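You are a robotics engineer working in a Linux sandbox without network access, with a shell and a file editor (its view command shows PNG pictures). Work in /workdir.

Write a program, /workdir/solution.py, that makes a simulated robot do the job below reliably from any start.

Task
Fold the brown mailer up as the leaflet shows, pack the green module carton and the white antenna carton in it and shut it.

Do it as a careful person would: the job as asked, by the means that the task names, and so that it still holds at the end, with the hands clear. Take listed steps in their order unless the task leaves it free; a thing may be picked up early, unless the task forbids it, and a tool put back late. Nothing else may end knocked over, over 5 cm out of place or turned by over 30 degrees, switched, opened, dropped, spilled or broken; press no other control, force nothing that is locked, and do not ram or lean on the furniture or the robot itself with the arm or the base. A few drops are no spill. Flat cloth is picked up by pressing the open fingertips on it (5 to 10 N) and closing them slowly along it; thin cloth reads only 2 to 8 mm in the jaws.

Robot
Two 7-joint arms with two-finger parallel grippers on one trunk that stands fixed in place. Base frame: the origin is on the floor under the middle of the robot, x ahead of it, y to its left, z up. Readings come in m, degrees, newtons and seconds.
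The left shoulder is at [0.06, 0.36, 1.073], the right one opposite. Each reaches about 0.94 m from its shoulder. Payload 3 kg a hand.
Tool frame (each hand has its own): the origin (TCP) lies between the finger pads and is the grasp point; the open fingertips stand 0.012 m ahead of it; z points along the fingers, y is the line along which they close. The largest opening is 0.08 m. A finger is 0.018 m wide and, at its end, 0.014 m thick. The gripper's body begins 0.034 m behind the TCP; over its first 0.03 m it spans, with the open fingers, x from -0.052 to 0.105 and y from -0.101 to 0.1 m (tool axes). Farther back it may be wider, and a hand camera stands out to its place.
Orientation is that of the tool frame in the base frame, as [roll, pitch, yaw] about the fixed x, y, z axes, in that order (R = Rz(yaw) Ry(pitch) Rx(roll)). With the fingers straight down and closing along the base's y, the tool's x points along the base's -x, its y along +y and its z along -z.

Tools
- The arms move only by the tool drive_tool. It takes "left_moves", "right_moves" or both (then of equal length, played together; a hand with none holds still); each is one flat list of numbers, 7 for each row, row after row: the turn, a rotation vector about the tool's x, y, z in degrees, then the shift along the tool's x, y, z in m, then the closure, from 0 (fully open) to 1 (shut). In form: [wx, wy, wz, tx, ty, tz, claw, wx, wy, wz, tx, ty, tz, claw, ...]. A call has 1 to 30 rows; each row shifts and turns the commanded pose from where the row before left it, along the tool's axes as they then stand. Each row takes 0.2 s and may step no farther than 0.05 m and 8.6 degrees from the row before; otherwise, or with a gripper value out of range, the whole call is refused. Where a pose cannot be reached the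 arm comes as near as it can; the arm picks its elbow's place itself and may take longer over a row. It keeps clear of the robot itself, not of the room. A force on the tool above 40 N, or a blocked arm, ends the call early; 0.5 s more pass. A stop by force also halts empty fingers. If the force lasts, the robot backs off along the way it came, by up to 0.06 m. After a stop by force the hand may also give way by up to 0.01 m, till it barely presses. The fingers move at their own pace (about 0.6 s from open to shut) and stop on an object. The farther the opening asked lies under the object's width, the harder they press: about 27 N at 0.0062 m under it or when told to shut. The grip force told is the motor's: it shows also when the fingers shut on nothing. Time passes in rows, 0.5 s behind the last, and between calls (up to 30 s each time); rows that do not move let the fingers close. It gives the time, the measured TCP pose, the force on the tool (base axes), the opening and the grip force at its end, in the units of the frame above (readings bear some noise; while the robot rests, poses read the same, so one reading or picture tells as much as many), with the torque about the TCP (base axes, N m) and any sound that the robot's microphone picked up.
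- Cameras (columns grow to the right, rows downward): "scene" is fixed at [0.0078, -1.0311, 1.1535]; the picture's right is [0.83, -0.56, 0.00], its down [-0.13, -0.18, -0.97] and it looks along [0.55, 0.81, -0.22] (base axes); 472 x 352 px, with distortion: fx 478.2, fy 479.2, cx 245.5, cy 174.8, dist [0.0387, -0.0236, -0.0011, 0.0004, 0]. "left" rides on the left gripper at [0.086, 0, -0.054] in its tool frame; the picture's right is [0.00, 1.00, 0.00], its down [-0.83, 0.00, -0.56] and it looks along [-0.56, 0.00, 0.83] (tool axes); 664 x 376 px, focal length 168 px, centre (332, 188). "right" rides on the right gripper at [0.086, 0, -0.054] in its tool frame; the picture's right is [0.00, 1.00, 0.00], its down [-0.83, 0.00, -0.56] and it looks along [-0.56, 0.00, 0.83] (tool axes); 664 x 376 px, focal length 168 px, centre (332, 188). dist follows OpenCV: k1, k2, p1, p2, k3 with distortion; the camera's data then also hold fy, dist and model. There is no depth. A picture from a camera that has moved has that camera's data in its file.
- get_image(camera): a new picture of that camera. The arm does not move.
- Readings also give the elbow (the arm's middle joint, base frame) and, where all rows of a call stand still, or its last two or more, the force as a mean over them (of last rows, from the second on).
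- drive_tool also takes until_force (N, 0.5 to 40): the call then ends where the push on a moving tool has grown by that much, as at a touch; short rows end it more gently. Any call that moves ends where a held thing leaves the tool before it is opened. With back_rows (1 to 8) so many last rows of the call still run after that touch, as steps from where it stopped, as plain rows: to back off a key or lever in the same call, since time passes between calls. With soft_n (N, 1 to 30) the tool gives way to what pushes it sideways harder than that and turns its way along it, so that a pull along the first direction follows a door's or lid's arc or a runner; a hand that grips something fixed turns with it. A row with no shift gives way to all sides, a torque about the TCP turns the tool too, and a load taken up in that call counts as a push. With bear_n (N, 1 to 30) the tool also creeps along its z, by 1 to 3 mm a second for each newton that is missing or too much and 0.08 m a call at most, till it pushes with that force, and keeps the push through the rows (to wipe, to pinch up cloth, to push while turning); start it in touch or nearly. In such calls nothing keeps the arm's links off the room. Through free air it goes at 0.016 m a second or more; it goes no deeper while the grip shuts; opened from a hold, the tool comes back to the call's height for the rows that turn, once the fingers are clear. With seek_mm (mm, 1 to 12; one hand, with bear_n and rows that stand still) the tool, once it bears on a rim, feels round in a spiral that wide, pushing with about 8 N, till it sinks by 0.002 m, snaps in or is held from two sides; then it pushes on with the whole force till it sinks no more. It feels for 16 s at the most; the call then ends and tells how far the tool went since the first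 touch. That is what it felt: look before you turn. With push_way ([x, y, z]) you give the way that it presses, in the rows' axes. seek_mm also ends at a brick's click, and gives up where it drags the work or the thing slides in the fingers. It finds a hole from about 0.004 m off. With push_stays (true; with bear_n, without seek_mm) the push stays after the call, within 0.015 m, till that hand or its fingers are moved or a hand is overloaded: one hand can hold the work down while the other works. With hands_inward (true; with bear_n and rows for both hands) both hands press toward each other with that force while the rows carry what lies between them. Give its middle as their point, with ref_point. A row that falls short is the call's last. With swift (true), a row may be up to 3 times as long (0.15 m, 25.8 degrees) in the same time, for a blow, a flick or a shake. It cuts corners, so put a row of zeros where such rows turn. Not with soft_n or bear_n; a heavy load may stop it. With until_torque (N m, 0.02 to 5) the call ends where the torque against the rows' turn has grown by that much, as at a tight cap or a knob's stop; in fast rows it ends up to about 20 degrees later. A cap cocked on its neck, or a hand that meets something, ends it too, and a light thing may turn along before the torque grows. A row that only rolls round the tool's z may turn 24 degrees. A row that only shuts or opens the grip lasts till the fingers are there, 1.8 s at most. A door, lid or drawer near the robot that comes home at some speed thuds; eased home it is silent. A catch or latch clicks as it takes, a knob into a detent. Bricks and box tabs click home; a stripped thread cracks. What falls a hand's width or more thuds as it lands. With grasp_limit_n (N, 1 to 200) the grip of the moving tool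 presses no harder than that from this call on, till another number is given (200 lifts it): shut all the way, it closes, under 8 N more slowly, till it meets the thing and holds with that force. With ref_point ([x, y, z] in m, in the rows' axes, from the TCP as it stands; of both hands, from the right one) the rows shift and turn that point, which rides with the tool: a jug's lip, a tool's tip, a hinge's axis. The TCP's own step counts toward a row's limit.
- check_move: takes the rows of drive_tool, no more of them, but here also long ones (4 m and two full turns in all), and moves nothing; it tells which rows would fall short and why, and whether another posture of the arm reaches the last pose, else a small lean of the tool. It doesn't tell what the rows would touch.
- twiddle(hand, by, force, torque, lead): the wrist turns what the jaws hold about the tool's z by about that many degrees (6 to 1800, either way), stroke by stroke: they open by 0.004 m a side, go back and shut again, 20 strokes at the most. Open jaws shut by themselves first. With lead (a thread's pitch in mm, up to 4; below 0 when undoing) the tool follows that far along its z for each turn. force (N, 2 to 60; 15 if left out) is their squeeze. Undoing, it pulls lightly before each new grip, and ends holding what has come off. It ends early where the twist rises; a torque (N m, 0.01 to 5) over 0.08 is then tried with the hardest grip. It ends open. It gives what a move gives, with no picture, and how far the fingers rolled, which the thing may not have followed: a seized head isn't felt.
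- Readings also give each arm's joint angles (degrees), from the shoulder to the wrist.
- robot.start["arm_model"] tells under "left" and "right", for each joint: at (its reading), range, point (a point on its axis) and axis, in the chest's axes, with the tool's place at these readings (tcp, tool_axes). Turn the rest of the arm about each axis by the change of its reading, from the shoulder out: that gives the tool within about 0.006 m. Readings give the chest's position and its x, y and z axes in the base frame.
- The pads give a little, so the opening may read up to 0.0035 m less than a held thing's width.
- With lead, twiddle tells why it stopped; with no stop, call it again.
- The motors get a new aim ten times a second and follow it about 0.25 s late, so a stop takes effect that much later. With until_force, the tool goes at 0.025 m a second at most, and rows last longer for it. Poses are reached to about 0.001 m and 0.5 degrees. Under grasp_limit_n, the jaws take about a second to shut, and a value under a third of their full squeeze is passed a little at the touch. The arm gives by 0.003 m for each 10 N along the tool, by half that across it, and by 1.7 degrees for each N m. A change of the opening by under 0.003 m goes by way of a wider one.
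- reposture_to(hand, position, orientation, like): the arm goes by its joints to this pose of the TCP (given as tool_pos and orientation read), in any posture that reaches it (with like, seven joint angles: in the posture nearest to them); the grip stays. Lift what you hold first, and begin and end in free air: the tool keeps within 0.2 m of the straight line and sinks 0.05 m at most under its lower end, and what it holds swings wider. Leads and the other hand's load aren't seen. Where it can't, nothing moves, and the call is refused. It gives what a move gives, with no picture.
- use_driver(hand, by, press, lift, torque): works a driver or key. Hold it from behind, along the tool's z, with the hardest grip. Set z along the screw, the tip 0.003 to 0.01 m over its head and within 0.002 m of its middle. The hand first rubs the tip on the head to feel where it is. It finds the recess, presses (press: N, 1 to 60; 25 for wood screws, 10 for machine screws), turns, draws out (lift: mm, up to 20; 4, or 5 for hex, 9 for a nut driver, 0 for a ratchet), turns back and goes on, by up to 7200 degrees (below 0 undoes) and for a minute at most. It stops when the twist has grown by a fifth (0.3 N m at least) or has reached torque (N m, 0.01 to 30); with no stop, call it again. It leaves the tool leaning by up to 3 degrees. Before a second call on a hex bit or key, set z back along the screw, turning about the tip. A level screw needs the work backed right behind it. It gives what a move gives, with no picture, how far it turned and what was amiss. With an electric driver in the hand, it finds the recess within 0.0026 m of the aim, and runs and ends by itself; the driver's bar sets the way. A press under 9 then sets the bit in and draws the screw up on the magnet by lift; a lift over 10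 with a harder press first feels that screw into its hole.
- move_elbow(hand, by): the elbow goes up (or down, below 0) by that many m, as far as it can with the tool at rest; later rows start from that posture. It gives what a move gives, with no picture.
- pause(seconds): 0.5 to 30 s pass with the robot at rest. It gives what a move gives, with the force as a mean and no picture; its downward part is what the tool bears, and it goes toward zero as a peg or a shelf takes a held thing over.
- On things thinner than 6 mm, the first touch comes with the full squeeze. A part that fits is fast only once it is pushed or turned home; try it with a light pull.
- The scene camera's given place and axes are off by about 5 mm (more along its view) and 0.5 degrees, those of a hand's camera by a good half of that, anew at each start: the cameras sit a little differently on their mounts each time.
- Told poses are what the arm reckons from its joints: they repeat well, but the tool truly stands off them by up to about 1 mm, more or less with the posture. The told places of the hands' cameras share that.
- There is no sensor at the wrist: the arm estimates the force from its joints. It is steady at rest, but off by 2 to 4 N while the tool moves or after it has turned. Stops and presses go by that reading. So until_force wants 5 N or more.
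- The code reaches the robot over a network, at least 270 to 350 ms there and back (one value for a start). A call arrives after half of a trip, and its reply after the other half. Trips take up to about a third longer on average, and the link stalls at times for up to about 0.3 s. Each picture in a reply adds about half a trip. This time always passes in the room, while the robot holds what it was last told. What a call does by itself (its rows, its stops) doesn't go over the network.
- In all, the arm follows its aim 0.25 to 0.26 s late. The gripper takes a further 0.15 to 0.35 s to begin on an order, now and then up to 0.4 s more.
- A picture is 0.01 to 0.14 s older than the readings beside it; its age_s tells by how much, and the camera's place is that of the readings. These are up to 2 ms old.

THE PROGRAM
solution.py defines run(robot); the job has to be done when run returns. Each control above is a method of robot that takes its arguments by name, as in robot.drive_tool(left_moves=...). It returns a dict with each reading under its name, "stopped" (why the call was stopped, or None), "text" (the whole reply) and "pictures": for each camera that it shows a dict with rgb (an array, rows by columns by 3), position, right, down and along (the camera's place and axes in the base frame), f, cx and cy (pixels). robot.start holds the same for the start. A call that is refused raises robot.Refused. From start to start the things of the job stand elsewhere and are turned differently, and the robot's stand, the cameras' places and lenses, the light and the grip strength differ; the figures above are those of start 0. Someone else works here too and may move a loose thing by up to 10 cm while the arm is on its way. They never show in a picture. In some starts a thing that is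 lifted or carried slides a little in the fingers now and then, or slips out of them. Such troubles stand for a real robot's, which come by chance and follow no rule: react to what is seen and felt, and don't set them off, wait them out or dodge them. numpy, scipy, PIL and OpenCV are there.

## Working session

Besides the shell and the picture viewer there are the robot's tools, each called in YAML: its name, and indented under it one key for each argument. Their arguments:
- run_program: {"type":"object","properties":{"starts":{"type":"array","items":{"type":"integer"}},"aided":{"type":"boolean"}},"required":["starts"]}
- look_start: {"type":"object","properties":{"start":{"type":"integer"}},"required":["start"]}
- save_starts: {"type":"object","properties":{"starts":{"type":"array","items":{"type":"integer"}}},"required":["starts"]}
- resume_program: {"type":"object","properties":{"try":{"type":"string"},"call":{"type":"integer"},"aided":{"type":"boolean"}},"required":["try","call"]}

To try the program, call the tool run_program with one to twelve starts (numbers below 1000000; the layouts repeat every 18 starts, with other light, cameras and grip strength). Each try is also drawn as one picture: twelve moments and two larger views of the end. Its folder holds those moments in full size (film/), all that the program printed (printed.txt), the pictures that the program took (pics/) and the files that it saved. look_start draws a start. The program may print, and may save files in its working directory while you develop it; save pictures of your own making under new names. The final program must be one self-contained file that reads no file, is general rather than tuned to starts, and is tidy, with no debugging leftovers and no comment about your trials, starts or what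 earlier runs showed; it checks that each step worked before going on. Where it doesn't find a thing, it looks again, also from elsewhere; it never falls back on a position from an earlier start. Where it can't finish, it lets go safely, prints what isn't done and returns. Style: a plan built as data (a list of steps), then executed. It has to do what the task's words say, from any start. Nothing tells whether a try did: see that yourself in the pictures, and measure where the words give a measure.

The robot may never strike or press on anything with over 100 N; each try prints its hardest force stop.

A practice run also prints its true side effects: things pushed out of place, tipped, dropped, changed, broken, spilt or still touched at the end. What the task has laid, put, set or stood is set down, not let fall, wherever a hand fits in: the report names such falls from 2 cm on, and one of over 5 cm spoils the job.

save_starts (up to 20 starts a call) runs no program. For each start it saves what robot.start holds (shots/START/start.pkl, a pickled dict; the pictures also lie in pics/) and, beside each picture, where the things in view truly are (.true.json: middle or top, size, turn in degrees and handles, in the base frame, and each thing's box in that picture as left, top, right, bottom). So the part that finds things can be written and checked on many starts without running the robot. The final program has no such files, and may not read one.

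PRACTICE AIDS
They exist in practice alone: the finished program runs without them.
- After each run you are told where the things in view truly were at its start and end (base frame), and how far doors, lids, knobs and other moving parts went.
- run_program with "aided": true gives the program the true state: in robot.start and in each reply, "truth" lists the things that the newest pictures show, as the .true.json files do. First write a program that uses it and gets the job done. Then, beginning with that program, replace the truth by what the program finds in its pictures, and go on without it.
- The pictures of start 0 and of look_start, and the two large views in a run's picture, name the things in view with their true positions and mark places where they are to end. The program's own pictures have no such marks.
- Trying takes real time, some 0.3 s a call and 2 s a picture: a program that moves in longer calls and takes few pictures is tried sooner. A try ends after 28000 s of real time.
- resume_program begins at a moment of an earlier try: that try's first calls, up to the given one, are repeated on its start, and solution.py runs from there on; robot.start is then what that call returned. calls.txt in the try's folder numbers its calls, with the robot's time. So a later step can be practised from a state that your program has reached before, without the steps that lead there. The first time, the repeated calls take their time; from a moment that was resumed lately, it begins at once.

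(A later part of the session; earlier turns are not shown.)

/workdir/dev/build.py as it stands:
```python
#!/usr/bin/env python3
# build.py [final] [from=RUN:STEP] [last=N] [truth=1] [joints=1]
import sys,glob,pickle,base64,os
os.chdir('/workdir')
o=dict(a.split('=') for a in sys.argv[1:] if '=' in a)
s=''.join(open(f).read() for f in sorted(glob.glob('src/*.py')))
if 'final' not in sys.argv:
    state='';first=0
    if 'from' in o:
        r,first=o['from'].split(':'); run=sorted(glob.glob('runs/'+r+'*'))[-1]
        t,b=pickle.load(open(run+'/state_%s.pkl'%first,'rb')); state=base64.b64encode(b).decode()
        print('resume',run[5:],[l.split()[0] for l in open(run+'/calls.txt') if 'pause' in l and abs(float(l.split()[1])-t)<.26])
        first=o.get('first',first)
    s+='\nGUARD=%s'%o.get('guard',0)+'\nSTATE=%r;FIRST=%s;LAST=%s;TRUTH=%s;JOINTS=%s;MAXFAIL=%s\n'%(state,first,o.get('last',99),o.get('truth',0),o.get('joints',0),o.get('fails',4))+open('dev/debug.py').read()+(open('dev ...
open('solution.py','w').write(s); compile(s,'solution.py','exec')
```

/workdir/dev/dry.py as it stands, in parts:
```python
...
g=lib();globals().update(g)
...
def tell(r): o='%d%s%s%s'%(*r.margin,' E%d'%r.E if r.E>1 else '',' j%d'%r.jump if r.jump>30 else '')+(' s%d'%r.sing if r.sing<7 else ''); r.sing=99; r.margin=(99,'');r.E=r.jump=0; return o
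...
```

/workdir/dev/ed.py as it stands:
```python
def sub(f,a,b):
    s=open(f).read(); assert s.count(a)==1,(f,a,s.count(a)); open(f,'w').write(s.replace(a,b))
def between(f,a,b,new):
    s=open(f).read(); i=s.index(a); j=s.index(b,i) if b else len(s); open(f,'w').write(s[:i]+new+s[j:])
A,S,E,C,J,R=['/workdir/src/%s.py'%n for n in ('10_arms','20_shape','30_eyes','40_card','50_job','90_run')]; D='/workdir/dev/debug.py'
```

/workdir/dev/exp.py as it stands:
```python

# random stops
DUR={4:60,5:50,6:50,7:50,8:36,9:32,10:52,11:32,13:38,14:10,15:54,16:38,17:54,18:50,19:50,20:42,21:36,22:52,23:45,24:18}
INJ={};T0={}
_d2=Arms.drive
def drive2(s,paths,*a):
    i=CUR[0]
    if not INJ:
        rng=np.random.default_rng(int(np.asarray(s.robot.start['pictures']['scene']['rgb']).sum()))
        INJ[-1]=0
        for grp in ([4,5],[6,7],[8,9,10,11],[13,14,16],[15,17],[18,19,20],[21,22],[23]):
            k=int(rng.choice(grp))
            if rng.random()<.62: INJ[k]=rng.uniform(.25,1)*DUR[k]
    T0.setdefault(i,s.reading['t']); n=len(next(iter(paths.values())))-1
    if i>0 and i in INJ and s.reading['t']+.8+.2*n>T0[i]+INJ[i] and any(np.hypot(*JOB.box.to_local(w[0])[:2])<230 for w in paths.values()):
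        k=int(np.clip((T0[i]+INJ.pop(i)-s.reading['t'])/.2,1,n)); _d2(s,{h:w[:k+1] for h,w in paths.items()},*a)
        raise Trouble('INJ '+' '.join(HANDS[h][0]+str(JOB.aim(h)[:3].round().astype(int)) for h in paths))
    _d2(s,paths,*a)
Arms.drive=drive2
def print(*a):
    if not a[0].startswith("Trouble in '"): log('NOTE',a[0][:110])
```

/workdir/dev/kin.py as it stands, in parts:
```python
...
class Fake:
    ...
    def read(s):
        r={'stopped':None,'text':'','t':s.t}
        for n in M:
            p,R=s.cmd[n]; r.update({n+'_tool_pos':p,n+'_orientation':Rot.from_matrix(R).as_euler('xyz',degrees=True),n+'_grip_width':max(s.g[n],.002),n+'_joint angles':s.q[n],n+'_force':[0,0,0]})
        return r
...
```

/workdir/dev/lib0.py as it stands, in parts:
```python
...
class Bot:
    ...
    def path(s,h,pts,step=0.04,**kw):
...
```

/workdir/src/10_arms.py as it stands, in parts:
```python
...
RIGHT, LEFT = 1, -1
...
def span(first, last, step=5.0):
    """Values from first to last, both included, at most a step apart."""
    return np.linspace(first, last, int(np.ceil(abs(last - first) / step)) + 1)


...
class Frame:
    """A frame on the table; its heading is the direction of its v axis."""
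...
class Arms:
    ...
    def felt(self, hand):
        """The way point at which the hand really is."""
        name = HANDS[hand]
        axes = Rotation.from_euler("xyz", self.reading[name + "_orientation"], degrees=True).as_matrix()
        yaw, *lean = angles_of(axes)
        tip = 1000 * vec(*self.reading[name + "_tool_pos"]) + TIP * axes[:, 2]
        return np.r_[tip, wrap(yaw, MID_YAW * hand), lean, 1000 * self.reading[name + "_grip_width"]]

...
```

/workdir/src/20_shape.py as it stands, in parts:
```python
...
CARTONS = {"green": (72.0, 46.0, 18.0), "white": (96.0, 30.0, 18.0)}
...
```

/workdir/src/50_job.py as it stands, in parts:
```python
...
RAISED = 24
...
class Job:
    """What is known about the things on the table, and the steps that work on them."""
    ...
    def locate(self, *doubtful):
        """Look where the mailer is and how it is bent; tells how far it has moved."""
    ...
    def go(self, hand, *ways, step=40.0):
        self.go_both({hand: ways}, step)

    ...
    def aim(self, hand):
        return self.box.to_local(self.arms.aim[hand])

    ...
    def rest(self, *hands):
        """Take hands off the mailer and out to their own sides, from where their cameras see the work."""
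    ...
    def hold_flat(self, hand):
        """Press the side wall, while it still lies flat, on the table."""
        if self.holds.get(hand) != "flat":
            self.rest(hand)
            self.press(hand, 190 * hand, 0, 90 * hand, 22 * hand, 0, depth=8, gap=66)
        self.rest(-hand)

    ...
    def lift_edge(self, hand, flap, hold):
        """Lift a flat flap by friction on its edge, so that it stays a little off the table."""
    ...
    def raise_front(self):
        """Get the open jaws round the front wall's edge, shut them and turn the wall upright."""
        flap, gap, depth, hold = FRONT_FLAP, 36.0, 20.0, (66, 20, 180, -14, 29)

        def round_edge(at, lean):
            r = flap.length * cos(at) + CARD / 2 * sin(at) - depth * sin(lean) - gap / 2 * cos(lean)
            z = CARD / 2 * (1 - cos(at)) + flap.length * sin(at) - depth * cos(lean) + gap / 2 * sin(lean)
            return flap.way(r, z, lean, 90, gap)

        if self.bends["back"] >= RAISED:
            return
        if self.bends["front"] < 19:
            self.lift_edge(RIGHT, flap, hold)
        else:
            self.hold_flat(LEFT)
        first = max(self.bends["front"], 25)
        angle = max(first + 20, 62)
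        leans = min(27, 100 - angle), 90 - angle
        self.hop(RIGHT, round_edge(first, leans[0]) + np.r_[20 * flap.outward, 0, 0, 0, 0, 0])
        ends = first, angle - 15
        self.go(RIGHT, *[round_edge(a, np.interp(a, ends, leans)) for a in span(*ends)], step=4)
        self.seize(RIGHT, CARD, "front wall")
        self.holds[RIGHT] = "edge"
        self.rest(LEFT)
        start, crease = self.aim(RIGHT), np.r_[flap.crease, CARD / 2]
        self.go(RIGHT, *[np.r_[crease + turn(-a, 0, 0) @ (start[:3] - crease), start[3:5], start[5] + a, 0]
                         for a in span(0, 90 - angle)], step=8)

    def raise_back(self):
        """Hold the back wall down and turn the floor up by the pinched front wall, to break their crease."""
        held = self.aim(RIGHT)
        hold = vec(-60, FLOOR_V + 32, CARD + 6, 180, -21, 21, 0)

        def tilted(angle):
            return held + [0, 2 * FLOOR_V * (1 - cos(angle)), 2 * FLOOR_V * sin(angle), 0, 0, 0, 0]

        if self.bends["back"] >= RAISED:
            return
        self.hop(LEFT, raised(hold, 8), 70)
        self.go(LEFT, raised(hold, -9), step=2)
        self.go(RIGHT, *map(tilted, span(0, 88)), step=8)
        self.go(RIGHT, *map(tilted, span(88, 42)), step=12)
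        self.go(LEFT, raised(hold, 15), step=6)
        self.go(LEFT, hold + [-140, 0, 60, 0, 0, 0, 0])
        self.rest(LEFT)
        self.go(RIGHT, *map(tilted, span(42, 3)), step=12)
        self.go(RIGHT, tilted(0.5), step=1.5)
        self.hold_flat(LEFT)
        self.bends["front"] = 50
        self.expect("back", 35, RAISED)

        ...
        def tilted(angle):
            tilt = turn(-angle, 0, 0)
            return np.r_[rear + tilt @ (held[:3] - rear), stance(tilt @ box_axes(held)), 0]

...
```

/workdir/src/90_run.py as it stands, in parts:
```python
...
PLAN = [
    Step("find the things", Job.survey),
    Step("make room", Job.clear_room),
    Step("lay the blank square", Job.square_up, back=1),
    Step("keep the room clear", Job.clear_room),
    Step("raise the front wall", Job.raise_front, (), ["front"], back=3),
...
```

```bash
cd /workdir && python3 - <<'E'
exec(open('dev/ed.py').read())
sub(J,'''        if self.bends["back"] >= RAISED:
            return
        if self.bends["front"] < 19:
            self.lift_edge(RIGHT, flap, hold)
        else:
            self.hold_flat(LEFT)
''','''        if self.bends["front"] >= 19:
            self.hold_flat(LEFT)
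            self.locate("back", "front")
        if self.bends["back"] >= RAISED:
            return
        if self.bends["front"] < 19:
            self.lift_edge(RIGHT, flap, hold)
''')
sub(J,'''        self.go(RIGHT, *map(tilted, span(42, 3)), step=12)
        self.go(RIGHT, tilted(0.5), step=1.5)
''','''        self.go(RIGHT, *map(tilted, span(42, 9)), step=12)
        for angle in (6, 3, 0.5):
            if self.felt(RIGHT)[2] - self.aim(RIGHT)[2] < 4:
                self.go(RIGHT, tilted(angle), step=2)
''')
E
python3 dev/build.py from=080_start3016:22 fails=10
```

```text
resume 080_start3016 ['591']
```

resume_program:
  try: "080_start3016"
  call: 591
  aided: true

```text
start 3016: the program ran to its end; ended at 1314 s after 65 calls; force stops 1, the hardest at 44 N; side effects: none; picture: runs/081_start3016/film.png
truly, at the start (base frame, m): brown mailer middle [0.549, 0.049, 0.741], turned -82.0 degrees; green module carton middle [0.723, 0.378, 0.749], turned -56.0 degrees; brown mailer inside top [0.553, 0.049, 0.743], turned -82.0 degrees; white antenna carton middle [0.593, -0.333, 0.749], turned 87.0 degrees; brown mailer right inner wall middle [0.577, -0.149, 0.741], turned to 0.0 degrees (shut 90.0, open 0.0); brown mailer left inner wall middle [0.522, 0.246, 0.741], turned to 0.0 degrees (shut 90.0, open 0.0); brown mailer right wall top middle [0.572, -0.115, 0.741], turned to 0.0 degrees (shut 90.0, open 0.0); blue test plug middle [0.659, 0.455, 0.746], turned 90.0 degrees; brown mailer left wall top middle [0.527, 0.212, 0.741], turned to 0.0 degrees (shut 90.0, open 0.0); brown mailer right outer wall middle [0.567, -0.08, 0.741], turned to 0.0 degrees (shut 90.0, open 0.0); brown mailer left back ear middle [0.623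, 0.183, 0.741], turned to 0.0 degrees (shut 90.0, open 0.0); brown mailer left outer wall middle [0.532, 0.178, 0.741], turned to 0.0 degrees (shut 90.0, open 0.0); blue test plug middle [0.659, 0.495, 0.746], turned 90.0 degrees; brown mailer right back ear middle [0.657, -0.06, 0.741], turned to 0.0 degrees (shut 90.0, open 0.0); grey test plug middle [0.659, 0.515, 0.746], turned 90.0 degrees; brown mailer right front ear middle [0.475, -0.085, 0.741], turned to -0.0 degrees (shut 90.0, open 0.0)
truly, at the end (base frame, m): brown mailer right wall top middle [0.502, -0.103, 0.805], turned to 88.6 degrees (shut 90.0, open 0.0); blue test plug middle [0.659, 0.455, 0.746], turned 90.0 degrees; brown mailer right outer wall middle [0.503, -0.106, 0.773], turned to 89.6 degrees (shut 90.0, open 0.0); brown mailer left wall top middle [0.477, 0.086, 0.805], turned to 90.1 degrees (shut 90.0, open 0.0); brown mailer left outer wall middle [0.477, 0.089, 0.773], turned to 89.6 degrees (shut 90.0, open 0.0); blue test plug middle [0.659, 0.495, 0.746], turned 90.0 degrees; brown mailer left inner wall middle [0.478, 0.082, 0.773], turned to 89.2 degrees (shut 90.0, open 0.0); red test plug middle [0.659, -0.5, 0.746], turned 90.0 degrees; grey test plug middle [0.659, 0.515, 0.746], turned 90.0 degrees; red test plug middle [0.659, -0.54, 0.746], turned 90.0 degrees; grey test plug middle [0.659, 0.555, 0.746], turned 90.0 degrees; brown mailer lid middle [0.49, -0.008, 0.803], turned to 90.6 degrees (shut 90.0, open 0.0); yellow test plug middle [0.659, -0.56, 0.746], turned 90.0 degrees; blue test lead middle [0.78, 0.475, 0.743]; black test plug middle [0.659, 0.575, 0.746], turned 90.0 degrees; brown mailer back wall middle [0.55, 0.0, 0.773], turned to 91.2 degrees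 (shut 90.0, open 0.0)
truly, parts that move: brown mailer right inner wall turns from 90 (shut) to 0 (open) degrees: 0 at the start, -0.1 to 109.5 on the way, 90.7 at the end; brown mailer left inner wall turns from 90 (shut) to 0 (open) degrees: 0 at the start, -0.2 to 103.4 on the way, 89.2 at the end; brown mailer right wall top turns from 90 (shut) to 0 (open) degrees: 0 at the start, -0.5 to 99.3 on the way, 88.6 at the end; brown mailer left wall top turns from 90 (shut) to 0 (open) degrees: 0 at the start, -0.5 to 98.9 on the way, 90.1 at the end; brown mailer right outer wall turns from 90 (shut) to 0 (open) degrees: 0 at the start, 0 to 90.4 on the way, 89.6 at the end; brown mailer left back ear turns from 90 (shut) to 0 (open) degrees: 0 at the start, -40.3 to 171.5 on the way, 89.6 at the end; brown mailer left outer wall turns from 90 (shut) to 0 (open) degrees: 0 at the start, -3.4 to 90.4 on the way, 89.6 at the end; brown mailer right back ear turns from 90 (shut) to 0 (open) degrees: 0 at the start, -40.3 to 172 on the way, 89.5 at the end
The mailer is folded, packed and shut.
```

```bash
cd /workdir && cat > /tmp/corn.py <<'E'
import sys; sys.path.insert(0,'/workdir/dev'); A=sys.argv[1:]; sys.argv=sys.argv[:1]
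import dry; from dry import *
from multiprocessing import Pool
def one(p):
    r=Fake(); r.say=False; r.margin=(99,'');r.E=r.jump=0; j=Job(r); j.work=j.box=Frame(*p); j.room=1; j.rest(LEFT,RIGHT); j.cartons={c:g['spot_carton'](0,c).pose for c in CARTONS}; o=[]
    for i,s in enumerate(PLAN):
        if s.action in (Job.survey,Job.clear_room,Job.square_up,Job.pack): continue
        if i==20: j.bends['lid']=6
        try: s.action(j,*s.arguments)
        except Exception as e: o.append('%d %r'%(i,e))
        m=r.margin[0]; t=tell(r)
        if m<4 or 'E' in t or ' j' in t: o.append('%d:%s'%(i,t))
    return p,o
P=[(470,0,0),(420,0,0)]+[(x,y,h) for x in (400,495) for y in (-40,40) for h in (-8,8)]
with Pool(4) as pool:
    for p,o in pool.map(one,P): print(p,' | '.join(o))
E
nproc; time python3 /tmp/corn.py
```

```text
2
(470, 0, 0) 
(420, 0, 0) 
(400, -40, -8) 7:3rJ4 | 8:2rJ4 s2 | 9:1rJ4 | 15:2rJ4 s5 | 16:0rJ4 E39 | 17:0rJ4 E40 | 21:0rJ4 E32 | 22:0rJ4 E18 s5 | 23:1rJ4 | 24:0rJ4 E14
(400, -40, 8) 4:1rJ4 s0 | 9:2rJ4
(400, 40, -8) 11:2lJ4 | 20:3rJ4 s2
(400, 40, 8) 10:2lJ4 s2 | 11:1lJ4 | 13:0lJ4 E39 | 15:0lJ4 E40 | 17:2lJ4 s5 | 20:0lJ4 E6 s5 | 21:0lJ4 E18 s5 | 22:0lJ4 E32 s6
(495, -40, -8) 
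(495, -40, 8) 
(495, 40, -8) 
(495, 40, 8) 
real	0m35.730s
user	1m9.874s
sys	0m0.112s
```

```bash
cd /workdir && sed -i 's/^P=.*/P=[(x,y,h) for x in (406,415,425) for y,h in ((-25,-5),(25,5),(-17,2),(-20,-2))]/' /tmp/corn.py && python3 /tmp/corn.py; for d in runs/078_start3002 runs/078_start3007 runs/079_start3007; do grep -h "see#" $d/log.txt | sed -n '6~5p' | cut -c1-40 | tr '\n' ' '; echo; done
```

```text
(406, -25, -5) 9:3rJ4 | 16:1rJ4 | 17:1rJ4 | 21:1rJ4 s6 | 22:2rJ4 s6 | 24:2rJ4
(406, 25, 5) 11:3lJ4 | 13:1lJ4 | 15:1lJ4 | 20:3lJ4 s6 | 21:2lJ4 s6 | 22:1lJ4 s6
(406, -17, 2) 
(406, -20, -2) 16:3rJ4 | 17:3rJ4 | 21:3rJ4
(415, -25, -5) 16:2rJ4 | 17:2rJ4 | 21:2rJ4 | 22:3rJ4 s6
(415, 25, 5) 13:2lJ4 | 15:2lJ4 | 21:3lJ4 s6 | 22:2lJ4
(415, -17, 2) 
(415, -20, -2) 
(425, -25, -5) 
(425, 25, 5) 
(425, -17, 2) 
(425, -20, -2) 
   see#12 [422.3 -17.2   1.7] 0.68 bw=31    see#17 [424.8 -17.1   1.9] 0.57 bw=68    see#24 [425.1 -17.1   2.2] 0.69 lfe=9    see#36 [425.7 -18.8   2.4] 0.81 l=-5/    see#41 [425.6 -19.2   2.1] 0.80 l=100 
   see#12 [433.1   2.4   1.5] 0.80 fw=91    see#17 [432.6   1.9   1.6] 0.87 bw=88    see#24 [433.9   0.7   2.3] 0.76 lfe=9 
   see#7 [433.6   2.1   1.8] 0.71 row=28    see#12 [434.3   2.9   1.1] 0.85 | lwt 
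```

```bash
cd /workdir && python3 dev/build.py final && awk 'length>120{print FILENAME": "FNR}' solution.py; python3 -m pyflakes solution.py 2>&1 | head; python3 - <<'E'
import re,ast
s=open('/workdir/solution.py').read(); t=ast.parse(s)
names=[n.name for n in ast.walk(t) if isinstance(n,(ast.FunctionDef,ast.ClassDef))]+[x.id for n in t.body if isinstance(n,ast.Assign) for tt in n.targets for x in ast.walk(tt) if isinstance(x,ast.Name)]
print([n for n in names if len(re.findall(r'\b'+n+r'\b',s))<2])
print(re.findall(r'.*(?:open\(|truth|pickle|log\().*',s))
E
wc -l solution.py; cat src/20_shape.py src/30_eyes.py src/40_card.py; sed -n 316,332p src/50_job.py; cp solution.py bak/final082.py; cp -r src bak/src082
```

```text
python3.13: No module named pyflakes
[]
['        red, green, blue = np.moveaxis(np.log(cv2.GaussianBlur(rgb, (0, 0), 0.7) + 4), -1, 0)']
1449 solution.py
# The mailer's creases and edges when it lies flat.
CARD = 3.0
FLOOR_U, FLOOR_V = 98.3, 61.5
WALL, LID, TUCK = 62.5, 119.5, 57.8
EAR_U, WING_U = 94.5, 87.0
OUTER, RIDGE, INNER = 63.1, 6.8, 59.3
SIDE = OUTER + RIDGE + INNER
BLANK_MIDDLE, BLANK_RADIUS = 55.0, 257.0
RIM = CARD + OUTER
CARTONS = {"green": (72.0, 46.0, 18.0), "white": (96.0, 30.0, 18.0)}


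def whole(*half):
    return [*half, *[(-u, v) for u, v in reversed(half)]]


def list_panels():
    """Each panel's parent, a point of its crease, the way out from there, and its outline."""
    lid_v, tuck_v, ridge_u = FLOOR_V + WALL, FLOOR_V + WALL + LID, FLOOR_U + OUTER
    inner_u = ridge_u + RIDGE
    panels = {
        "floor": (None, (0, 0), (0, 1), whole((FLOOR_U, -FLOOR_V), (FLOOR_U, FLOOR_V))),
        "front": ("floor", (0, -FLOOR_V), (0, -1), whole((EAR_U, -lid_v), (EAR_U, -FLOOR_V))),
        "back": ("floor", (0, FLOOR_V), (0, 1), whole((EAR_U, FLOOR_V), (EAR_U, lid_v))),
        "lid": ("back", (0, lid_v), (0, 1), whole((WING_U + 1, lid_v), (WING_U + 1, tuck_v))),
        "tuck": ("lid", (0, tuck_v), (0, 1), whole((83, tuck_v), (83, 282), (77.5, 296), (64, tuck_v + TUCK))),
    }
    ear = [(EAR_U, 64), (152.5, 64), (152.5, 107), (130, 119.3), (EAR_U, 122)]
    wing = [(WING_U, 126), (102.5, 132), (117, 142.5), (130, 158.5), (141, 177.5), (141.5, 219.5), (WING_U, 238)]
    end = [(228.7, -56), (228.7, -46), (232, -44), (232, -22), (228.7, -20)]
    inner = [(inner_u, -59), *end, *[(u, -v) for u, v in reversed(end)], (inner_u, 59)]
    for side in HANDS:
        for name, parent, crease, outline in (
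                ("front ear", "front", EAR_U, [(u, -v) for u, v in reversed(ear)]),
                ("back ear", "back", EAR_U, ear),
                ("wing", "lid", WING_U, wing),
                ("outer", "floor", FLOOR_U, [(FLOOR_U, -62), (ridge_u, -63), (ridge_u, 63), (FLOOR_U, 62)]),
                ("ridge", ("outer", side), ridge_u, [(ridge_u, -59), (inner_u, -59), (inner_u, 59), (ridge_u, 59)]),
                ("inner", ("ridge", side), inner_u, inner)):
            panels[name, side] = (parent, (side * crease, 0), (side, 0), [(side * u, v) for u, v in outline[::side]])
    return panels


class Shape:
    """Hinged slabs of one colour, known by spots along their edges. A pose is (x, y, heading)."""

    def __init__(self, colour, panels, thickness, pitch):
        self.colour, self.panels, self.thickness = colour, panels, thickness
        self.owners, spots = [], []
        for index, (*_, outline) in enumerate(panels.values()):
            corners = np.array(outline, float)
            for a, b in zip(corners, np.roll(corners, -1, 0)):
                length = np.linalg.norm(b - a)
                along = (b - a) / length
                rim = along[1], -along[0], 0
                for distance in span(1, length - 1, pitch):
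                    for face in (-1, 1):
                        self.owners.append(index)
                        spots.append([(*(a + distance * along), face * thickness / 2), rim, (0, 0, face)])
        self.owners, self.flat = np.array(self.owners), np.array(spots)

    def placements(self, pose, bends):
        """For each panel, the turn and shift that take it from the flat drawing to its place."""
        frame = Frame(*pose)
        placed = {None: (frame.axes, frame.point((0, 0, self.thickness / 2)))}
        for name, (parent, crease, outward, _) in self.panels.items():
            axes, origin = placed[parent]
            bend = turn(*bends.get(name, 0) * vec(outward[1], -outward[0], 0))
            crease = vec(*crease, 0)
            placed[name] = axes @ bend, origin + axes @ (crease - bend @ crease)
        return [placed[name] for name in self.panels]

    def spots(self, pose, bends):
        """The spots in the base frame, and the normals of the rim and the face that meet at each."""
        axes, origins = (np.array(part)[self.owners] for part in zip(*self.placements(pose, bends)))
        points, rims, faces = np.einsum("nij,nkj->kni", axes, self.flat)
        return points + origins, rims, faces


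PANELS = list_panels()
MAILER = Shape("brown", PANELS, CARD, 9)
CARTON_SHAPES = {
    colour: Shape(colour, {"body": (None, (0, 0), (0, 1), whole((wide / 2, -long / 2), (wide / 2, long / 2)))}, high, 4)
    for colour, (long, wide, high) in CARTONS.items()}


CAMERAS = ("left", "right", "scene")
CELL = 4.0
GRID = np.stack(np.mgrid[180:1000:CELL, -680:680:CELL, TABLE:TABLE + 1], -1)[:, :, 0]
# From these clarities on, a carton counts as glimpsed or as plainly seen.
GLIMPSED, PLAIN = 0.5, 0.68
Sighting = namedtuple("Sighting", "clarity pose")


def sample(image, pixels, outside=np.nan):
    """The image's values at pixels (column, row), of which there is a list or a table."""
    table = np.float32(pixels).reshape(len(pixels), -1, 2)
    return cv2.remap(image, table, None, cv2.INTER_LINEAR, borderValue=outside).reshape(pixels.shape[:-1])


def ramp(values, low, high):
    return np.float32(np.clip((values - low) / (high - low), 0, 1))


class Camera:
    """What is learnt about a camera: how it sees the table's colour and how it sits on its mount."""

    def __init__(self, play):
        self.play = play * vec(0.3, 0.3, 0.3, 3, 3, 3)
        self.mount = np.zeros(6)
        self.cast = None


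class View:
    """A picture, as maps from 0 to 1 of how much each pixel looks like the table or a thing."""

    def __init__(self, picture, camera):
        self.camera = camera
        self.focal, self.centre = vec(picture["f"], picture.get("fy", picture["f"])), vec(picture["cx"], picture["cy"])
        self.told = 1000 * vec(*picture["position"]), np.array([picture[key] for key in ("right", "down", "along")]).T
        rgb = np.float32(picture["rgb"])
        if "dist" in picture:
            lens = np.vstack([np.c_[np.diag(self.focal), self.centre], (0, 0, 1)])
            rgb = cv2.undistort(rgb, lens, vec(*picture["dist"]))
        red, green, blue = np.moveaxis(np.log(cv2.GaussianBlur(rgb, (0, 0), 0.7) + 4), -1, 0)
        warmth, tint = red - blue, green - (red + blue) / 2
        if camera.cast is None:
            bluest = warmth < np.percentile(warmth, 5) + 0.1
            camera.cast = np.median(warmth[bluest]), np.median(tint[bluest])
        warmth, tint = warmth - camera.cast[0], tint - camera.cast[1]
        self.table = ramp(np.hypot(warmth, 1.5 * tint), 0.2, 0.1)
        self.card = ramp(warmth, 0.5, 0.62)
        self.maps = {"brown": np.float32(np.interp(warmth, [0, 0.8], [0, 1])), "green": ramp(tint, 0, 0.26),
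                     "white": ramp(warmth, 0, 0.24) * ramp(warmth, 0.6, 0.48)}
        self.light = green - np.average(green, weights=self.table + 1e-6)

    def stand(self):
        position, axes = self.told
        return position + axes @ self.camera.mount[3:], axes @ turn(*self.camera.mount[:3])

    def project(self, points):
        """The pixels of points and the pixels per mm there; points too near fall far off the picture."""
        position, axes = self.stand()
        local = (points - position) @ axes
        depth = np.maximum(local[..., 2:], 10)
        pixels = np.where(depth > 10, self.centre - 0.5 + self.focal * local[..., :2] / depth, -9999)
        return pixels, self.focal[0] / depth[..., 0]

    def at(self, image, points, outside=0.0):
        return sample(image, self.project(points)[0], outside)

    def silhouette(self, shape, points):
        pixels = self.project(points)[0]
        mask = np.zeros(self.table.shape, np.uint8)
        for index in range(len(shape.panels)):
            own = pixels[(shape.owners == index) & (pixels[:, 0] > -9999)]
            if len(own) > 2:
                cv2.fillConvexPoly(mask, cv2.convexHull(np.int32(8 * own)), 1, shift=3)
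        return mask

    def contrast(self, shape, pose, image):
        """From 0 to 1, how well a map fills a thing's silhouette while table or card lie all round it."""
        points = shape.spots(pose, {})[0]
        scale = max(self.project(points.mean(0))[1], 1)
        beyond = ndimage.distance_transform_edt(np.pad(self.silhouette(shape, points), 30) == 0) / scale
        inside, ring = np.pad(image, 30)[beyond == 0], np.pad(self.table + self.card, 30)[(beyond > 3) & (beyond < 7)]
        return min(inside.mean() / 0.6, 1) * ring.mean() if len(inside) and len(ring) else 0

    def edges(self, shape, spots, reach):
        """Which spots should be on the silhouette, the way out from them, and how far out it is seen."""
        points, rims, faces = spots
        pixels, scale = self.project(points)
        sight = self.stand()[0] - points
        along = self.project(points + np.cross(faces, rims))[0] - pixels
        normals = along[:, ::-1] * [1, -1] / (np.linalg.norm(along, axis=1, keepdims=True) + 1e-9)
        normals *= np.sign(np.sum(normals * (self.project(points + rims + faces)[0] - pixels), 1, keepdims=True))
        beside = pixels[:, None] + normals[:, None] * [[2.5], [5]]
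        covered = sample(np.float32(self.silhouette(shape, points)), beside, 1)
        chosen = np.flatnonzero((np.sum(sight * rims, 1) * np.sum(sight * faces, 1) < 0) & (covered.max(1) < 0.2))
        if not len(chosen):
            return chosen, normals[chosen], np.zeros(0)
        offsets = np.outer(np.maximum(scale[chosen], 1), np.arange(-reach - 2, reach + 2.1, 0.5))
        profiles = sample(self.maps[shape.colour], pixels[chosen, None] + offsets[..., None] * normals[chosen, None])
        windows = np.lib.stride_tricks.sliding_window_view(profiles, 9, axis=1)
        inner, outer = windows[..., 0], windows[..., -1]
        falling = (inner > 0.7) & (outer < np.minimum(inner - 0.25, 0.6))
        steepness = np.where(falling, windows[..., 3] - windows[..., 5], 0)
        rows, best = np.arange(len(chosen)), np.nan_to_num(steepness).argmax(1)
        drops = np.maximum(-np.diff(windows[rows, best]), 1e-6)
        seen = offsets[rows, best] + (offsets[:, 1] - offsets[:, 0]) * (drops @ np.arange(0.5, 8)) / drops.sum(1)
        return chosen, normals[chosen], np.where(steepness[rows, best] > 0.08, seen, np.nan)


def fit(views, shape, pose, bends, loose=(), cameras=()):
    """Fit a pose, the loose bends and the given cameras' mounts to the silhouettes' edges.

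    Returns the pose, all bends and the share of the silhouette that is seen where it should be.
    """
    first = np.r_[pose, [bends[name] for name in loose], np.zeros(6 * len(cameras))]
    play = np.concatenate([[100, 100, 50], np.full(len(loose), 4.0), *[camera.play / 3 for camera in cameras]])

    def unpack(values):
        values = first + values * play
        for camera, mount in zip(cameras, values[3 + len(loose):].reshape(-1, 6)):
            camera.mount = mount
        return values[:3], {**bends, **dict(zip(loose, values[3:]))}

    def misses(values, matches):
        points = shape.spots(*unpack(values))[0]
        return np.concatenate([(np.sum(view.project(points[chosen])[0] * normals, 1) - goals) / noise
                               for view, (chosen, normals, goals, noise) in zip(views, matches)])

    def costs(values, matches, slack):
        miss = np.nan_to_num(misses(values, matches))
        return np.r_[np.sign(miss) * slack * np.sqrt(np.log1p((miss / slack) ** 2)), values]

    values = np.zeros(len(first))
    for reach in (8, 5, 3, 2):
        spots, matches = shape.spots(*unpack(values)), []
        for view in views:
            chosen, normals, seen = view.edges(shape, spots, reach)
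            pixels, scale = view.project(spots[0][chosen])
            matches.append((chosen, normals, np.sum(pixels * normals, 1) + seen, np.hypot(0.4, scale)))
        values = optimize.least_squares(costs, values, args=(matches, reach / 2), method="lm", max_nfev=200).x
    return *unpack(values), np.mean(np.r_[np.abs(misses(values, matches)) < 2, 0])


def search(views, bends, pose, reach, swing):
    """The pose, within reach and swing of the given one, at which the mailer covers the most card."""
    shifts = np.stack(np.meshgrid(span(-reach, reach, 12), span(-reach, reach, 12), [0]), -1).reshape(-1, 1, 3)
    found = []
    for heading in pose[2] + span(-swing, swing, 5):
        points, rims, _ = MAILER.spots((*pose[:2], heading), bends)
        points = (points - 3 * rims)[::12] + shifts
        scores = sum(view.at(view.card - view.table, points).sum(1) for view in views)
        found.append((scores.max(), *(pose[:2] + shifts[scores.argmax(), 0, :2]), wrap(heading)))
    return vec(*max(found)[1:])


def scan(views, pose, bends, name):
    """The bend of one crease that explains the silhouettes best; where they don't tell, the given one."""
    gains = [view.card - view.table - 0.1 for view in views]

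    def score(angle):
        points = MAILER.spots(pose, {**bends, name: angle})[0]
        explained = sum(gain[view.silhouette(MAILER, points) > 0].sum() / view.project(points.mean(0))[1] ** 2
                        for view, gain in zip(views, gains))
        return explained - 2 * abs(angle - bends[name])

    return max(np.r_[bends[name], np.arange(-40, 125, 5)], key=score)


def follow(views, pose, bends, doubtful):
    """The mailer's pose and bends now. Creases that are flat or latched square count as fixed."""
    def settled(place):
        angles, loose = bends, [name for name in bends if name in doubtful or bends[name] not in (0, 90)]
        for _ in range(2 if doubtful else 1):
            angles = dict(angles)
            for name in doubtful:
                angles[name] = scan(views, place, {**angles, name: bends[name]}, name)
            place, angles, share = fit(views, MAILER, place, angles, loose)
        return place, angles, share

    best = settled(pose)
    # Much of the mailer is symmetrical, so another place has to fit clearly better than the known one.
    for enough, swing, lead in ((0.5, 45, 0.06), (0.3, 180, 0.25)):
        if best[2] < enough:
            other = settled(search(views, bends, pose, 132, swing))
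            best = other if other[2] > best[2] + lead else best
    if best[2] < 0.25:
        raise Trouble("the mailer is not seen as it should be")
    return best[:2]


def spot_carton(views, colour, allowed=True):
    """The likeliest sighting of a carton that lies on one of the allowed cells."""
    length, width, height = CARTONS[colour]
    tops = [view.maps[colour] * (ramp(view.light, 0.05, 0.3) if colour == "white" else 1) for view in views]
    top = sum(view.at(image - view.table - view.card, GRID + [0, 0, height]) for view, image in zip(views, tops))
    ground = np.max([view.at(view.table + view.card, GRID) for view in views], 0)
    offsets = np.stack(np.mgrid[-18:19, -18:19], -1) * CELL
    headings, scores = np.arange(0, 180, 10), []
    for heading in headings:
        beyond = (np.abs(offsets @ turn(0, 0, heading)[:2, :2]) - [length / 2, width / 2]).max(-1)
        inside, ring = (np.float32(mask / mask.sum()) for mask in (beyond < 0, (beyond > 5) & (beyond < 16)))
        scores.append(cv2.filter2D(top / len(views), -1, inside - ring) + cv2.filter2D(ground, -1, 2 * ring - inside))
    best, turned = np.max(scores, 0), headings[np.argmax(scores, 0)]
    peaks = sorted(zip(*np.nonzero(allowed & (best == ndimage.maximum_filter(best, 15)))), key=lambda cell: -best[cell])
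    shape, sightings = CARTON_SHAPES[colour], [Sighting(0, None)]
    for cell in peaks[:3]:
        pose, _, share = fit(views, shape, vec(*GRID[cell][:2], turned[cell]), {})
        if np.linalg.norm(pose[:2] - GRID[cell][:2]) < 15:
            contrast = max(view.contrast(shape, pose, image) for view, image in zip(views, tops))
            sightings.append(Sighting(np.sqrt(contrast * share), pose))
    return max(sightings, key=lambda sighting: sighting.clarity)


def carton_among(view, places, colour):
    """At which of these cells inside the mailer a carton's top is seen."""
    green = view.at(view.maps["green"], places) > 0.6
    light = view.at(view.light, places)
    white = (view.at(view.card, places, 1) < 0.5) & (light > np.median(light) + 0.2)
    return green if colour == "green" else white & ~ndimage.binary_dilation(green, iterations=2)


def distances(places, points):
    """How far each place lies from the nearest of the points, seen from above."""
    return spatial.cKDTree(points[:, :2]).query(places[..., :2])[0]


def room_on_table(views, things):
    """For each cell, how far it is to the table's edge or to anything but the given loose things."""
    free = np.uint8(sum(view.at(view.table, GRID) for view in views) > 0.9)
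    for shape, pose in things:
        cells = (shape.spots(pose, {})[0] - GRID[0, 0])[:, 1::-1] / CELL
        for index in range(len(shape.panels)):
            outline = cv2.convexHull(np.int32(np.round(cells[shape.owners == index])))
            cv2.fillConvexPoly(free, outline, 1)
            cv2.polylines(free, [outline], True, 1, int(3 + 2 * shape.thickness / CELL))
    return CELL * ndimage.distance_transform_edt(np.pad(cv2.medianBlur(free, 3), 1))[1:-1, 1:-1]


class Flap:
    """A flap's plane of motion: r runs outward from its crease, z up from the table."""

    def __init__(self, crease, outward, length):
        self.crease, self.outward, self.length = vec(*crease), vec(*outward), length
        self.yaw = np.degrees(np.arctan2(outward[0], -outward[1]))

    def way(self, r, z, lean=0.0, yaw=0.0, gap=0.0):
        return np.r_[self.crease + r * self.outward, z, self.yaw + yaw, lean * self.outward, gap]

    def behind(self, angle, radius, aside=0.0):
        """A point of the flap's outside and the normal there; aside runs along u or v."""
        outward, along = np.r_[self.outward, 0], np.r_[np.abs(self.outward[::-1]), 0]
        return outside(np.r_[self.crease, CARD / 2] + aside * along, outward, vec(0, 0, 1), angle, radius)


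def outside(hinge, flat, square, angle, radius):
    """A point and the normal on the outside of a panel that turns from flat toward square."""
    normal = sin(angle) * flat - cos(angle) * square
    return hinge + radius * (cos(angle) * flat + sin(angle) * square) + CARD / 2 * normal, normal


def box_axes(way):
    """The tool's axes at a way point of the box frame."""
    return tool_axes(way + [0, 0, 0, 90, 0, 0, 0])


def stance(axes):
    """The yaw and leans of the box frame's way point that has these axes."""
    return angles_of(axes) - [90, 0, 0]


def touching(spot, yaw, lean_u, lean_v):
    """The way point at which the shut fingertips touch a panel at a spot (point, normal)."""
    point, normal = spot
    way = vec(*point, yaw, lean_u, lean_v, 0)
    axes = box_axes(way)
    way[:3] += normal * (np.abs(normal @ axes[:, :2]) @ [9, 14])
    return way


def blend(*keys, step=5.0):
    """Rows of numbers that run evenly through the keys, a step apart at most."""
    keys = np.array(keys, float)
    legs = [np.linspace(a, b, int(np.ceil(np.abs(b - a).max() / step)) + 1)[1:] for a, b in zip(keys, keys[1:])]
    return np.vstack([keys[0], *legs])


        """Carry a carton round the wing and over the side wall into the mailer's free half; tells with which hand."""
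        u, v, _ = self.box.local(vec(*pose[:2], TABLE))
        if abs(u) < 205 and abs(v) < 100:
            self.draw_mailer(Frame(self.work.pose[0], 115 * np.sign(u), 0))
        hand, width = self.pick(colour, pose), CARTONS[colour][1]
        place = mirrored(self.free_half, (BERTH, 3, CARD + 6 + width / 2 * sin(LEAN), 0, -LEAN, 0, 0))
        self.shift(hand, u=hand * max(290 - hand * self.aim(hand)[0], 0), z=6, step=20)
        self.go(hand, mirrored(hand, (290, 0, 30, 0, 0, 0, 0)), step=20)
        self.approach({hand: mirrored(hand, (230, 0, 30, 0, 0, 0, 0))})
        self.go(hand, mirrored(hand, (200, 0, 88, 0, 0, 0, 0)), raised(place, 76), step=20)
        self.set_down(hand, place)
        return hand

    # The steps.

    def survey(self):
        """Find the blank and the cartons, learn the cameras' mounts from the blank and choose a work place."""
```

run_program:
  starts: [4014,4015,4016,4017,4018,4019,4020,4021,4022,4023,4024,4025]

```text
start 4014: the program ran to its end; ended at 993 s after 456 calls; force stops 0; side effects: none; picture: runs/082_start4014/film.png
truly, at the start (base frame, m): brown mailer middle [0.443, 0.05, 0.741], turned -77.0 degrees; green module carton middle [0.665, 0.307, 0.749], turned -151.0 degrees; brown mailer inside top [0.447, 0.051, 0.743], turned -77.0 degrees; white antenna carton middle [0.76, -0.343, 0.749], turned 175.0 degrees; brown mailer right inner wall middle [0.489, -0.144, 0.741], turned to 0.0 degrees (shut 90.0, open 0.0); brown mailer right wall top middle [0.481, -0.11, 0.741], turned to 0.0 degrees (shut 90.0, open 0.0); brown mailer left lid wing middle [0.597, 0.201, 0.741], turned to 0.0 degrees (shut 90.0, open 0.0); brown mailer left back ear middle [0.503, 0.19, 0.741],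 turned to 0.0 degrees (shut 90.0, open 0.0); brown mailer right outer wall middle [0.473, -0.076, 0.741], turned to 0.0 degrees (shut 90.0, open 0.0); brown mailer right back ear middle [0.56, -0.048, 0.741], turned to 0.0 degrees (shut 90.0, open 0.0); brown mailer left inner wall middle [0.396, 0.244, 0.741], turned to 0.0 degrees (shut 90.0, open 0.0); brown mailer left wall top middle [0.404, 0.21, 0.741], turned to 0.0 degrees (shut 90.0, open 0.0); red test plug middle [0.609, -0.45, 0.746], turned 90.0 degrees; brown mailer left outer wall middle [0.413, 0.176, 0.741], turned to 0.0 degrees (shut 90.0, open 0.0); blue test plug middle [0.609, 0.505, 0.746], turned 90.0 degrees; brown mailer right lid wing middle [0.649, -0.014, 0.741], turned to 0.0 degrees (shut 90.0, open 0.0)
truly, at the end (base frame, m): red test plug middle [0.609, -0.45, 0.746], turned 90.0 degrees; brown mailer left wall top middle [0.469, 0.095, 0.805], turned to 90.4 degrees (shut 90.0, open 0.0); brown mailer right wall top middle [0.463, -0.095, 0.804], turned to 90.4 degrees (shut 90.0, open 0.0); red test plug middle [0.609, -0.49, 0.746], turned 90.0 degrees; brown mailer left outer wall middle [0.469, 0.098, 0.773], turned to 89.6 degrees (shut 90.0, open 0.0); brown mailer right outer wall middle [0.462, -0.099, 0.773], turned to 89.6 degrees (shut 90.0, open 0.0); blue test plug middle [0.609, 0.505, 0.746], turned 90.0 degrees; brown mailer left inner wall middle [0.469, 0.091, 0.773], turned to 88.9 degrees (shut 90.0, open 0.0); yellow test plug middle [0.609, -0.51, 0.746], turned 90.0 degrees; red test lead middle [0.731, -0.47, 0.743]; blue test plug middle [0.609, 0.545, 0.746], turned 90.0 degrees; yellow test plug middle [0.609, -0.55, 0.746], turned 90.0 degrees; grey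 test plug middle [0.609, 0.565, 0.746], turned 90.0 degrees; green test plug middle [0.609, -0.57, 0.746], turned 90.0 degrees; blue test lead middle [0.73, 0.525, 0.743]; yellow test lead middle [0.731, -0.53, 0.743]
truly, parts that move: brown mailer right inner wall turns from 90 (shut) to 0 (open) degrees: 0 at the start, 0 to 108.4 on the way, 88.9 at the end; brown mailer right wall top turns from 90 (shut) to 0 (open) degrees: 0 at the start, -0.6 to 91.6 on the way, 90.4 at the end; brown mailer left lid wing turns from 90 (shut) to 0 (open) degrees: 0 at the start, -1.5 to 172 on the way, 99.2 at the end; brown mailer left back ear turns from 90 (shut) to 0 (open) degrees: 0 at the start, -42.9 to 172 on the way, 89.6 at the end; brown mailer right outer wall turns from 90 (shut) to 0 (open) degrees: 0 at the start, -0.2 to 90.4 on the way, 89.6 at the end; brown mailer right back ear turns from 90 (shut) to 0 (open) degrees: 0 at the start, -42.9 to 172 on the way, 89.5 at the end; brown mailer left inner wall turns from 90 (shut) to 0 (open) degrees: 0 at the start, 0 to 110.5 on the way, 88.9 at the end; brown mailer left wall top turns from 90 (shut) to 0 (open) degrees: 0 at the start, -0.5 to 99.1 on the way, 90.4 at the end
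The mailer is folded, packed and shut.

start 4015: the program ran to its end; ended at 1056 s after 470 calls; force stops 0; side effects: none; picture: runs/082_start4015/film.png
truly, at the start (base frame, m): brown mailer middle [0.418, -0.086, 0.741], turned -128.0 degrees; green module carton middle [0.541, 0.239, 0.749], turned -109.0 degrees; brown mailer inside top [0.422, -0.088, 0.743], turned -128.0 degrees; white antenna carton middle [0.549, -0.38, 0.749], turned -175.0 degrees; brown mailer right back ear middle [0.415, -0.239, 0.741], turned to 0.0 degrees (shut 90.0, open 0.0); brown mailer right lid wing middle [0.497, -0.287, 0.741], turned to 0.0 degrees (shut 90.0, open 0.0); brown mailer left inner wall middle [0.541, 0.071, 0.741], turned to 0.0 degrees (shut 90.0, open 0.0); mailer leaflet middle [0.848, 0.081, 0.873], turned -89.0 degrees; brown mailer left wall top middle [0.52, 0.044, 0.741], turned to 0.0 degrees (shut 90.0, open 0.0); brown mailer right inner wall middle [0.296, -0.243, 0.741], turned to 0.0 degrees (shut 90.0, open 0.0); brown mailer right wall top middle [0.317, -0.216, 0.741], turned to 0.0 degrees (shut 90.0, open 0.0); brown mailer right outer wall middle [0.338, -0.188, 0.741], turned to 0.0 degrees (shut 90.0, open 0.0); brown mailer left outer wall middle [0.498, 0.017, 0.741], turned to 0.0 degrees (shut 90.0, open 0.0); brown mailer lid middle [0.564, -0.199, 0.741], turned to 0.0 degrees (shut 90.0, open 0.0); brown mailer back wall middle [0.492, -0.143, 0.741], turned to -0.0 degrees (shut 90.0, open 0.0); brown mailer left front ear middle [0.421, 0.067, 0.741], turned to -0.0 degrees (shut 90.0, open 0.0)
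truly, at the end (base frame, m): blue test plug middle [0.559, 0.455, 0.746], turned 90.0 degrees; blue test plug middle [0.559, 0.495, 0.746], turned 90.0 degrees; red test plug middle [0.559, -0.5, 0.746], turned 90.0 degrees; brown mailer right wall top middle [0.437, -0.094, 0.805], turned to 89.5 degrees (shut 90.0, open 0.0); brown mailer left wall top middle [0.429, 0.096, 0.804], turned to 91.1 degrees (shut 90.0, open 0.0); blue test lead middle [0.68, 0.475, 0.743]; brown mailer right outer wall middle [0.437, -0.098, 0.773], turned to 89.6 degrees (shut 90.0, open 0.0); brown mailer left outer wall middle [0.429, 0.099, 0.773], turned to 89.6 degrees (shut 90.0, open 0.0); brown mailer right inner wall middle [0.436, -0.091, 0.774], turned to 89.9 degrees (shut 90.0, open 0.0); brown mailer left inner wall middle [0.43, 0.092, 0.773], turned to 88.2 degrees (shut 90.0, open 0.0); red test plug middle [0.559, -0.54, 0.746], turned 90.0 degrees; red test lead middle [0.681, -0.52, 0.743]; grey test plug middle [0.559, 0.555, 0.746], turned 90.0 degrees; yellow test plug middle [0.559, -0.56, 0.746], turned 90.0 degrees; grey test lead middle [0.68, 0.535, 0.743]; brown mailer back wall middle [0.494, 0.003, 0.773], turned to 91.2 degrees (shut 90.0, open 0.0)
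truly, parts that move: brown mailer right back ear turns from 90 (shut) to 0 (open) degrees: 0 at the start, -43.7 to 172 on the way, 89.5 at the end; brown mailer right lid wing turns from 90 (shut) to 0 (open) degrees: 0 at the start, -1.5 to 171.4 on the way, 98.9 at the end; brown mailer left inner wall turns from 90 (shut) to 0 (open) degrees: 0 at the start, 0 to 109.7 on the way, 88.2 at the end; brown mailer left wall top turns from 90 (shut) to 0 (open) degrees: 0 at the start, -0.6 to 92 on the way, 91.1 at the end; brown mailer right inner wall turns from 90 (shut) to 0 (open) degrees: 0 at the start, -0.1 to 106.8 on the way, 89.9 at the end; brown mailer right wall top turns from 90 (shut) to 0 (open) degrees: 0 at the start, -0.6 to 90.5 on the way, 89.5 at the end; brown mailer right outer wall turns from 90 (shut) to 0 (open) degrees: 0 at the start, -1 to 90.4 on the way, 89.6 at the end; brown mailer left outer wall turns from 90 (shut) to 0 (open) degrees: 0 at the start, -3.3 to 90.4 on the way, 89.6 at the end
The mailer is folded, packed and shut.

start 4016: the program ran to its end; ended at 1041 s after 486 calls; force stops 0; side effects: none; picture: runs/082_start4016/film.png
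truly, at the start (base frame, m): brown mailer middle [0.489, -0.092, 0.741], turned -81.0 degrees; green module carton middle [0.684, 0.345, 0.749], turned 178.0 degrees; brown mailer inside top [0.493, -0.091, 0.743], turned -81.0 degrees; white antenna carton middle [0.594, -0.328, 0.749], turned -107.0 degrees; brown mailer right outer wall middle [0.51, -0.22, 0.741], turned to 0.0 degrees (shut 90.0, open 0.0); brown mailer right front ear middle [0.418, -0.227, 0.741], turned to -0.0 degrees (shut 90.0, open 0.0); brown mailer right wall top middle [0.515, -0.254, 0.741], turned to 0.0 degrees (shut 90.0, open 0.0); brown mailer right inner wall middle [0.521, -0.288, 0.741], turned to 0.0 degrees (shut 90.0, open 0.0); brown mailer left inner wall middle [0.457, 0.105, 0.741], turned to 0.0 degrees (shut 90.0, open 0.0); brown mailer right back ear middle [0.599, -0.198, 0.741], turned to 0.0 degrees (shut 90.0, open 0.0); brown mailer left wall top middle [0.463, 0.071, 0.741], turned to 0.0 degrees (shut 90.0, open 0.0); brown mailer front wall middle [0.397, -0.106, 0.741], turned to 0.0 degrees (shut 90.0, open 0.0); brown mailer left back ear middle [0.56, 0.044, 0.741], turned to 0.0 degrees (shut 90.0, open 0.0); brown mailer left outer wall middle [0.468, 0.037, 0.741], turned to 0.0 degrees (shut 90.0, open 0.0); brown mailer back wall middle [0.581, -0.077, 0.741], turned to -0.0 degrees (shut 90.0, open 0.0); brown mailer left lid wing middle [0.654, 0.047, 0.741], turned to 0.0 degrees (shut 90.0, open 0.0)
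truly, at the end (base frame, m): brown mailer right wall top middle [0.473, -0.124, 0.805], turned to 89.1 degrees (shut 90.0, open 0.0); brown mailer right outer wall middle [0.473, -0.127, 0.773], turned to 89.6 degrees (shut 90.0, open 0.0); brown mailer right inner wall middle [0.473, -0.12, 0.774], turned to 90.3 degrees (shut 90.0, open 0.0); blue test plug middle [0.659, 0.455, 0.746], turned 90.0 degrees; blue test plug middle [0.659, 0.495, 0.746], turned 90.0 degrees; brown mailer left wall top middle [0.47, 0.066, 0.804], turned to 90.7 degrees (shut 90.0, open 0.0); brown mailer left outer wall middle [0.47, 0.07, 0.773], turned to 89.6 degrees (shut 90.0, open 0.0); grey test plug middle [0.659, 0.515, 0.746], turned 90.0 degrees; brown mailer left inner wall middle [0.47, 0.063, 0.773], turned to 88.7 degrees (shut 90.0, open 0.0); brown mailer lid middle [0.472, -0.029, 0.802], turned to 91.0 degrees (shut 90.0, open 0.0); brown mailer back wall middle [0.532, -0.028, 0.773], turned to 91.2 degrees (shut 90.0, open 0.0); grey test plug middle [0.659, 0.555, 0.746], turned 90.0 degrees; blue test lead middle [0.78, 0.475, 0.743]; black test plug middle [0.659, 0.575, 0.746], turned 90.0 degrees; brown mailer front wall middle [0.41, -0.03, 0.773], turned to 89.1 degrees (shut 90.0, open 0.0); red test lead middle [0.781, -0.52, 0.743]
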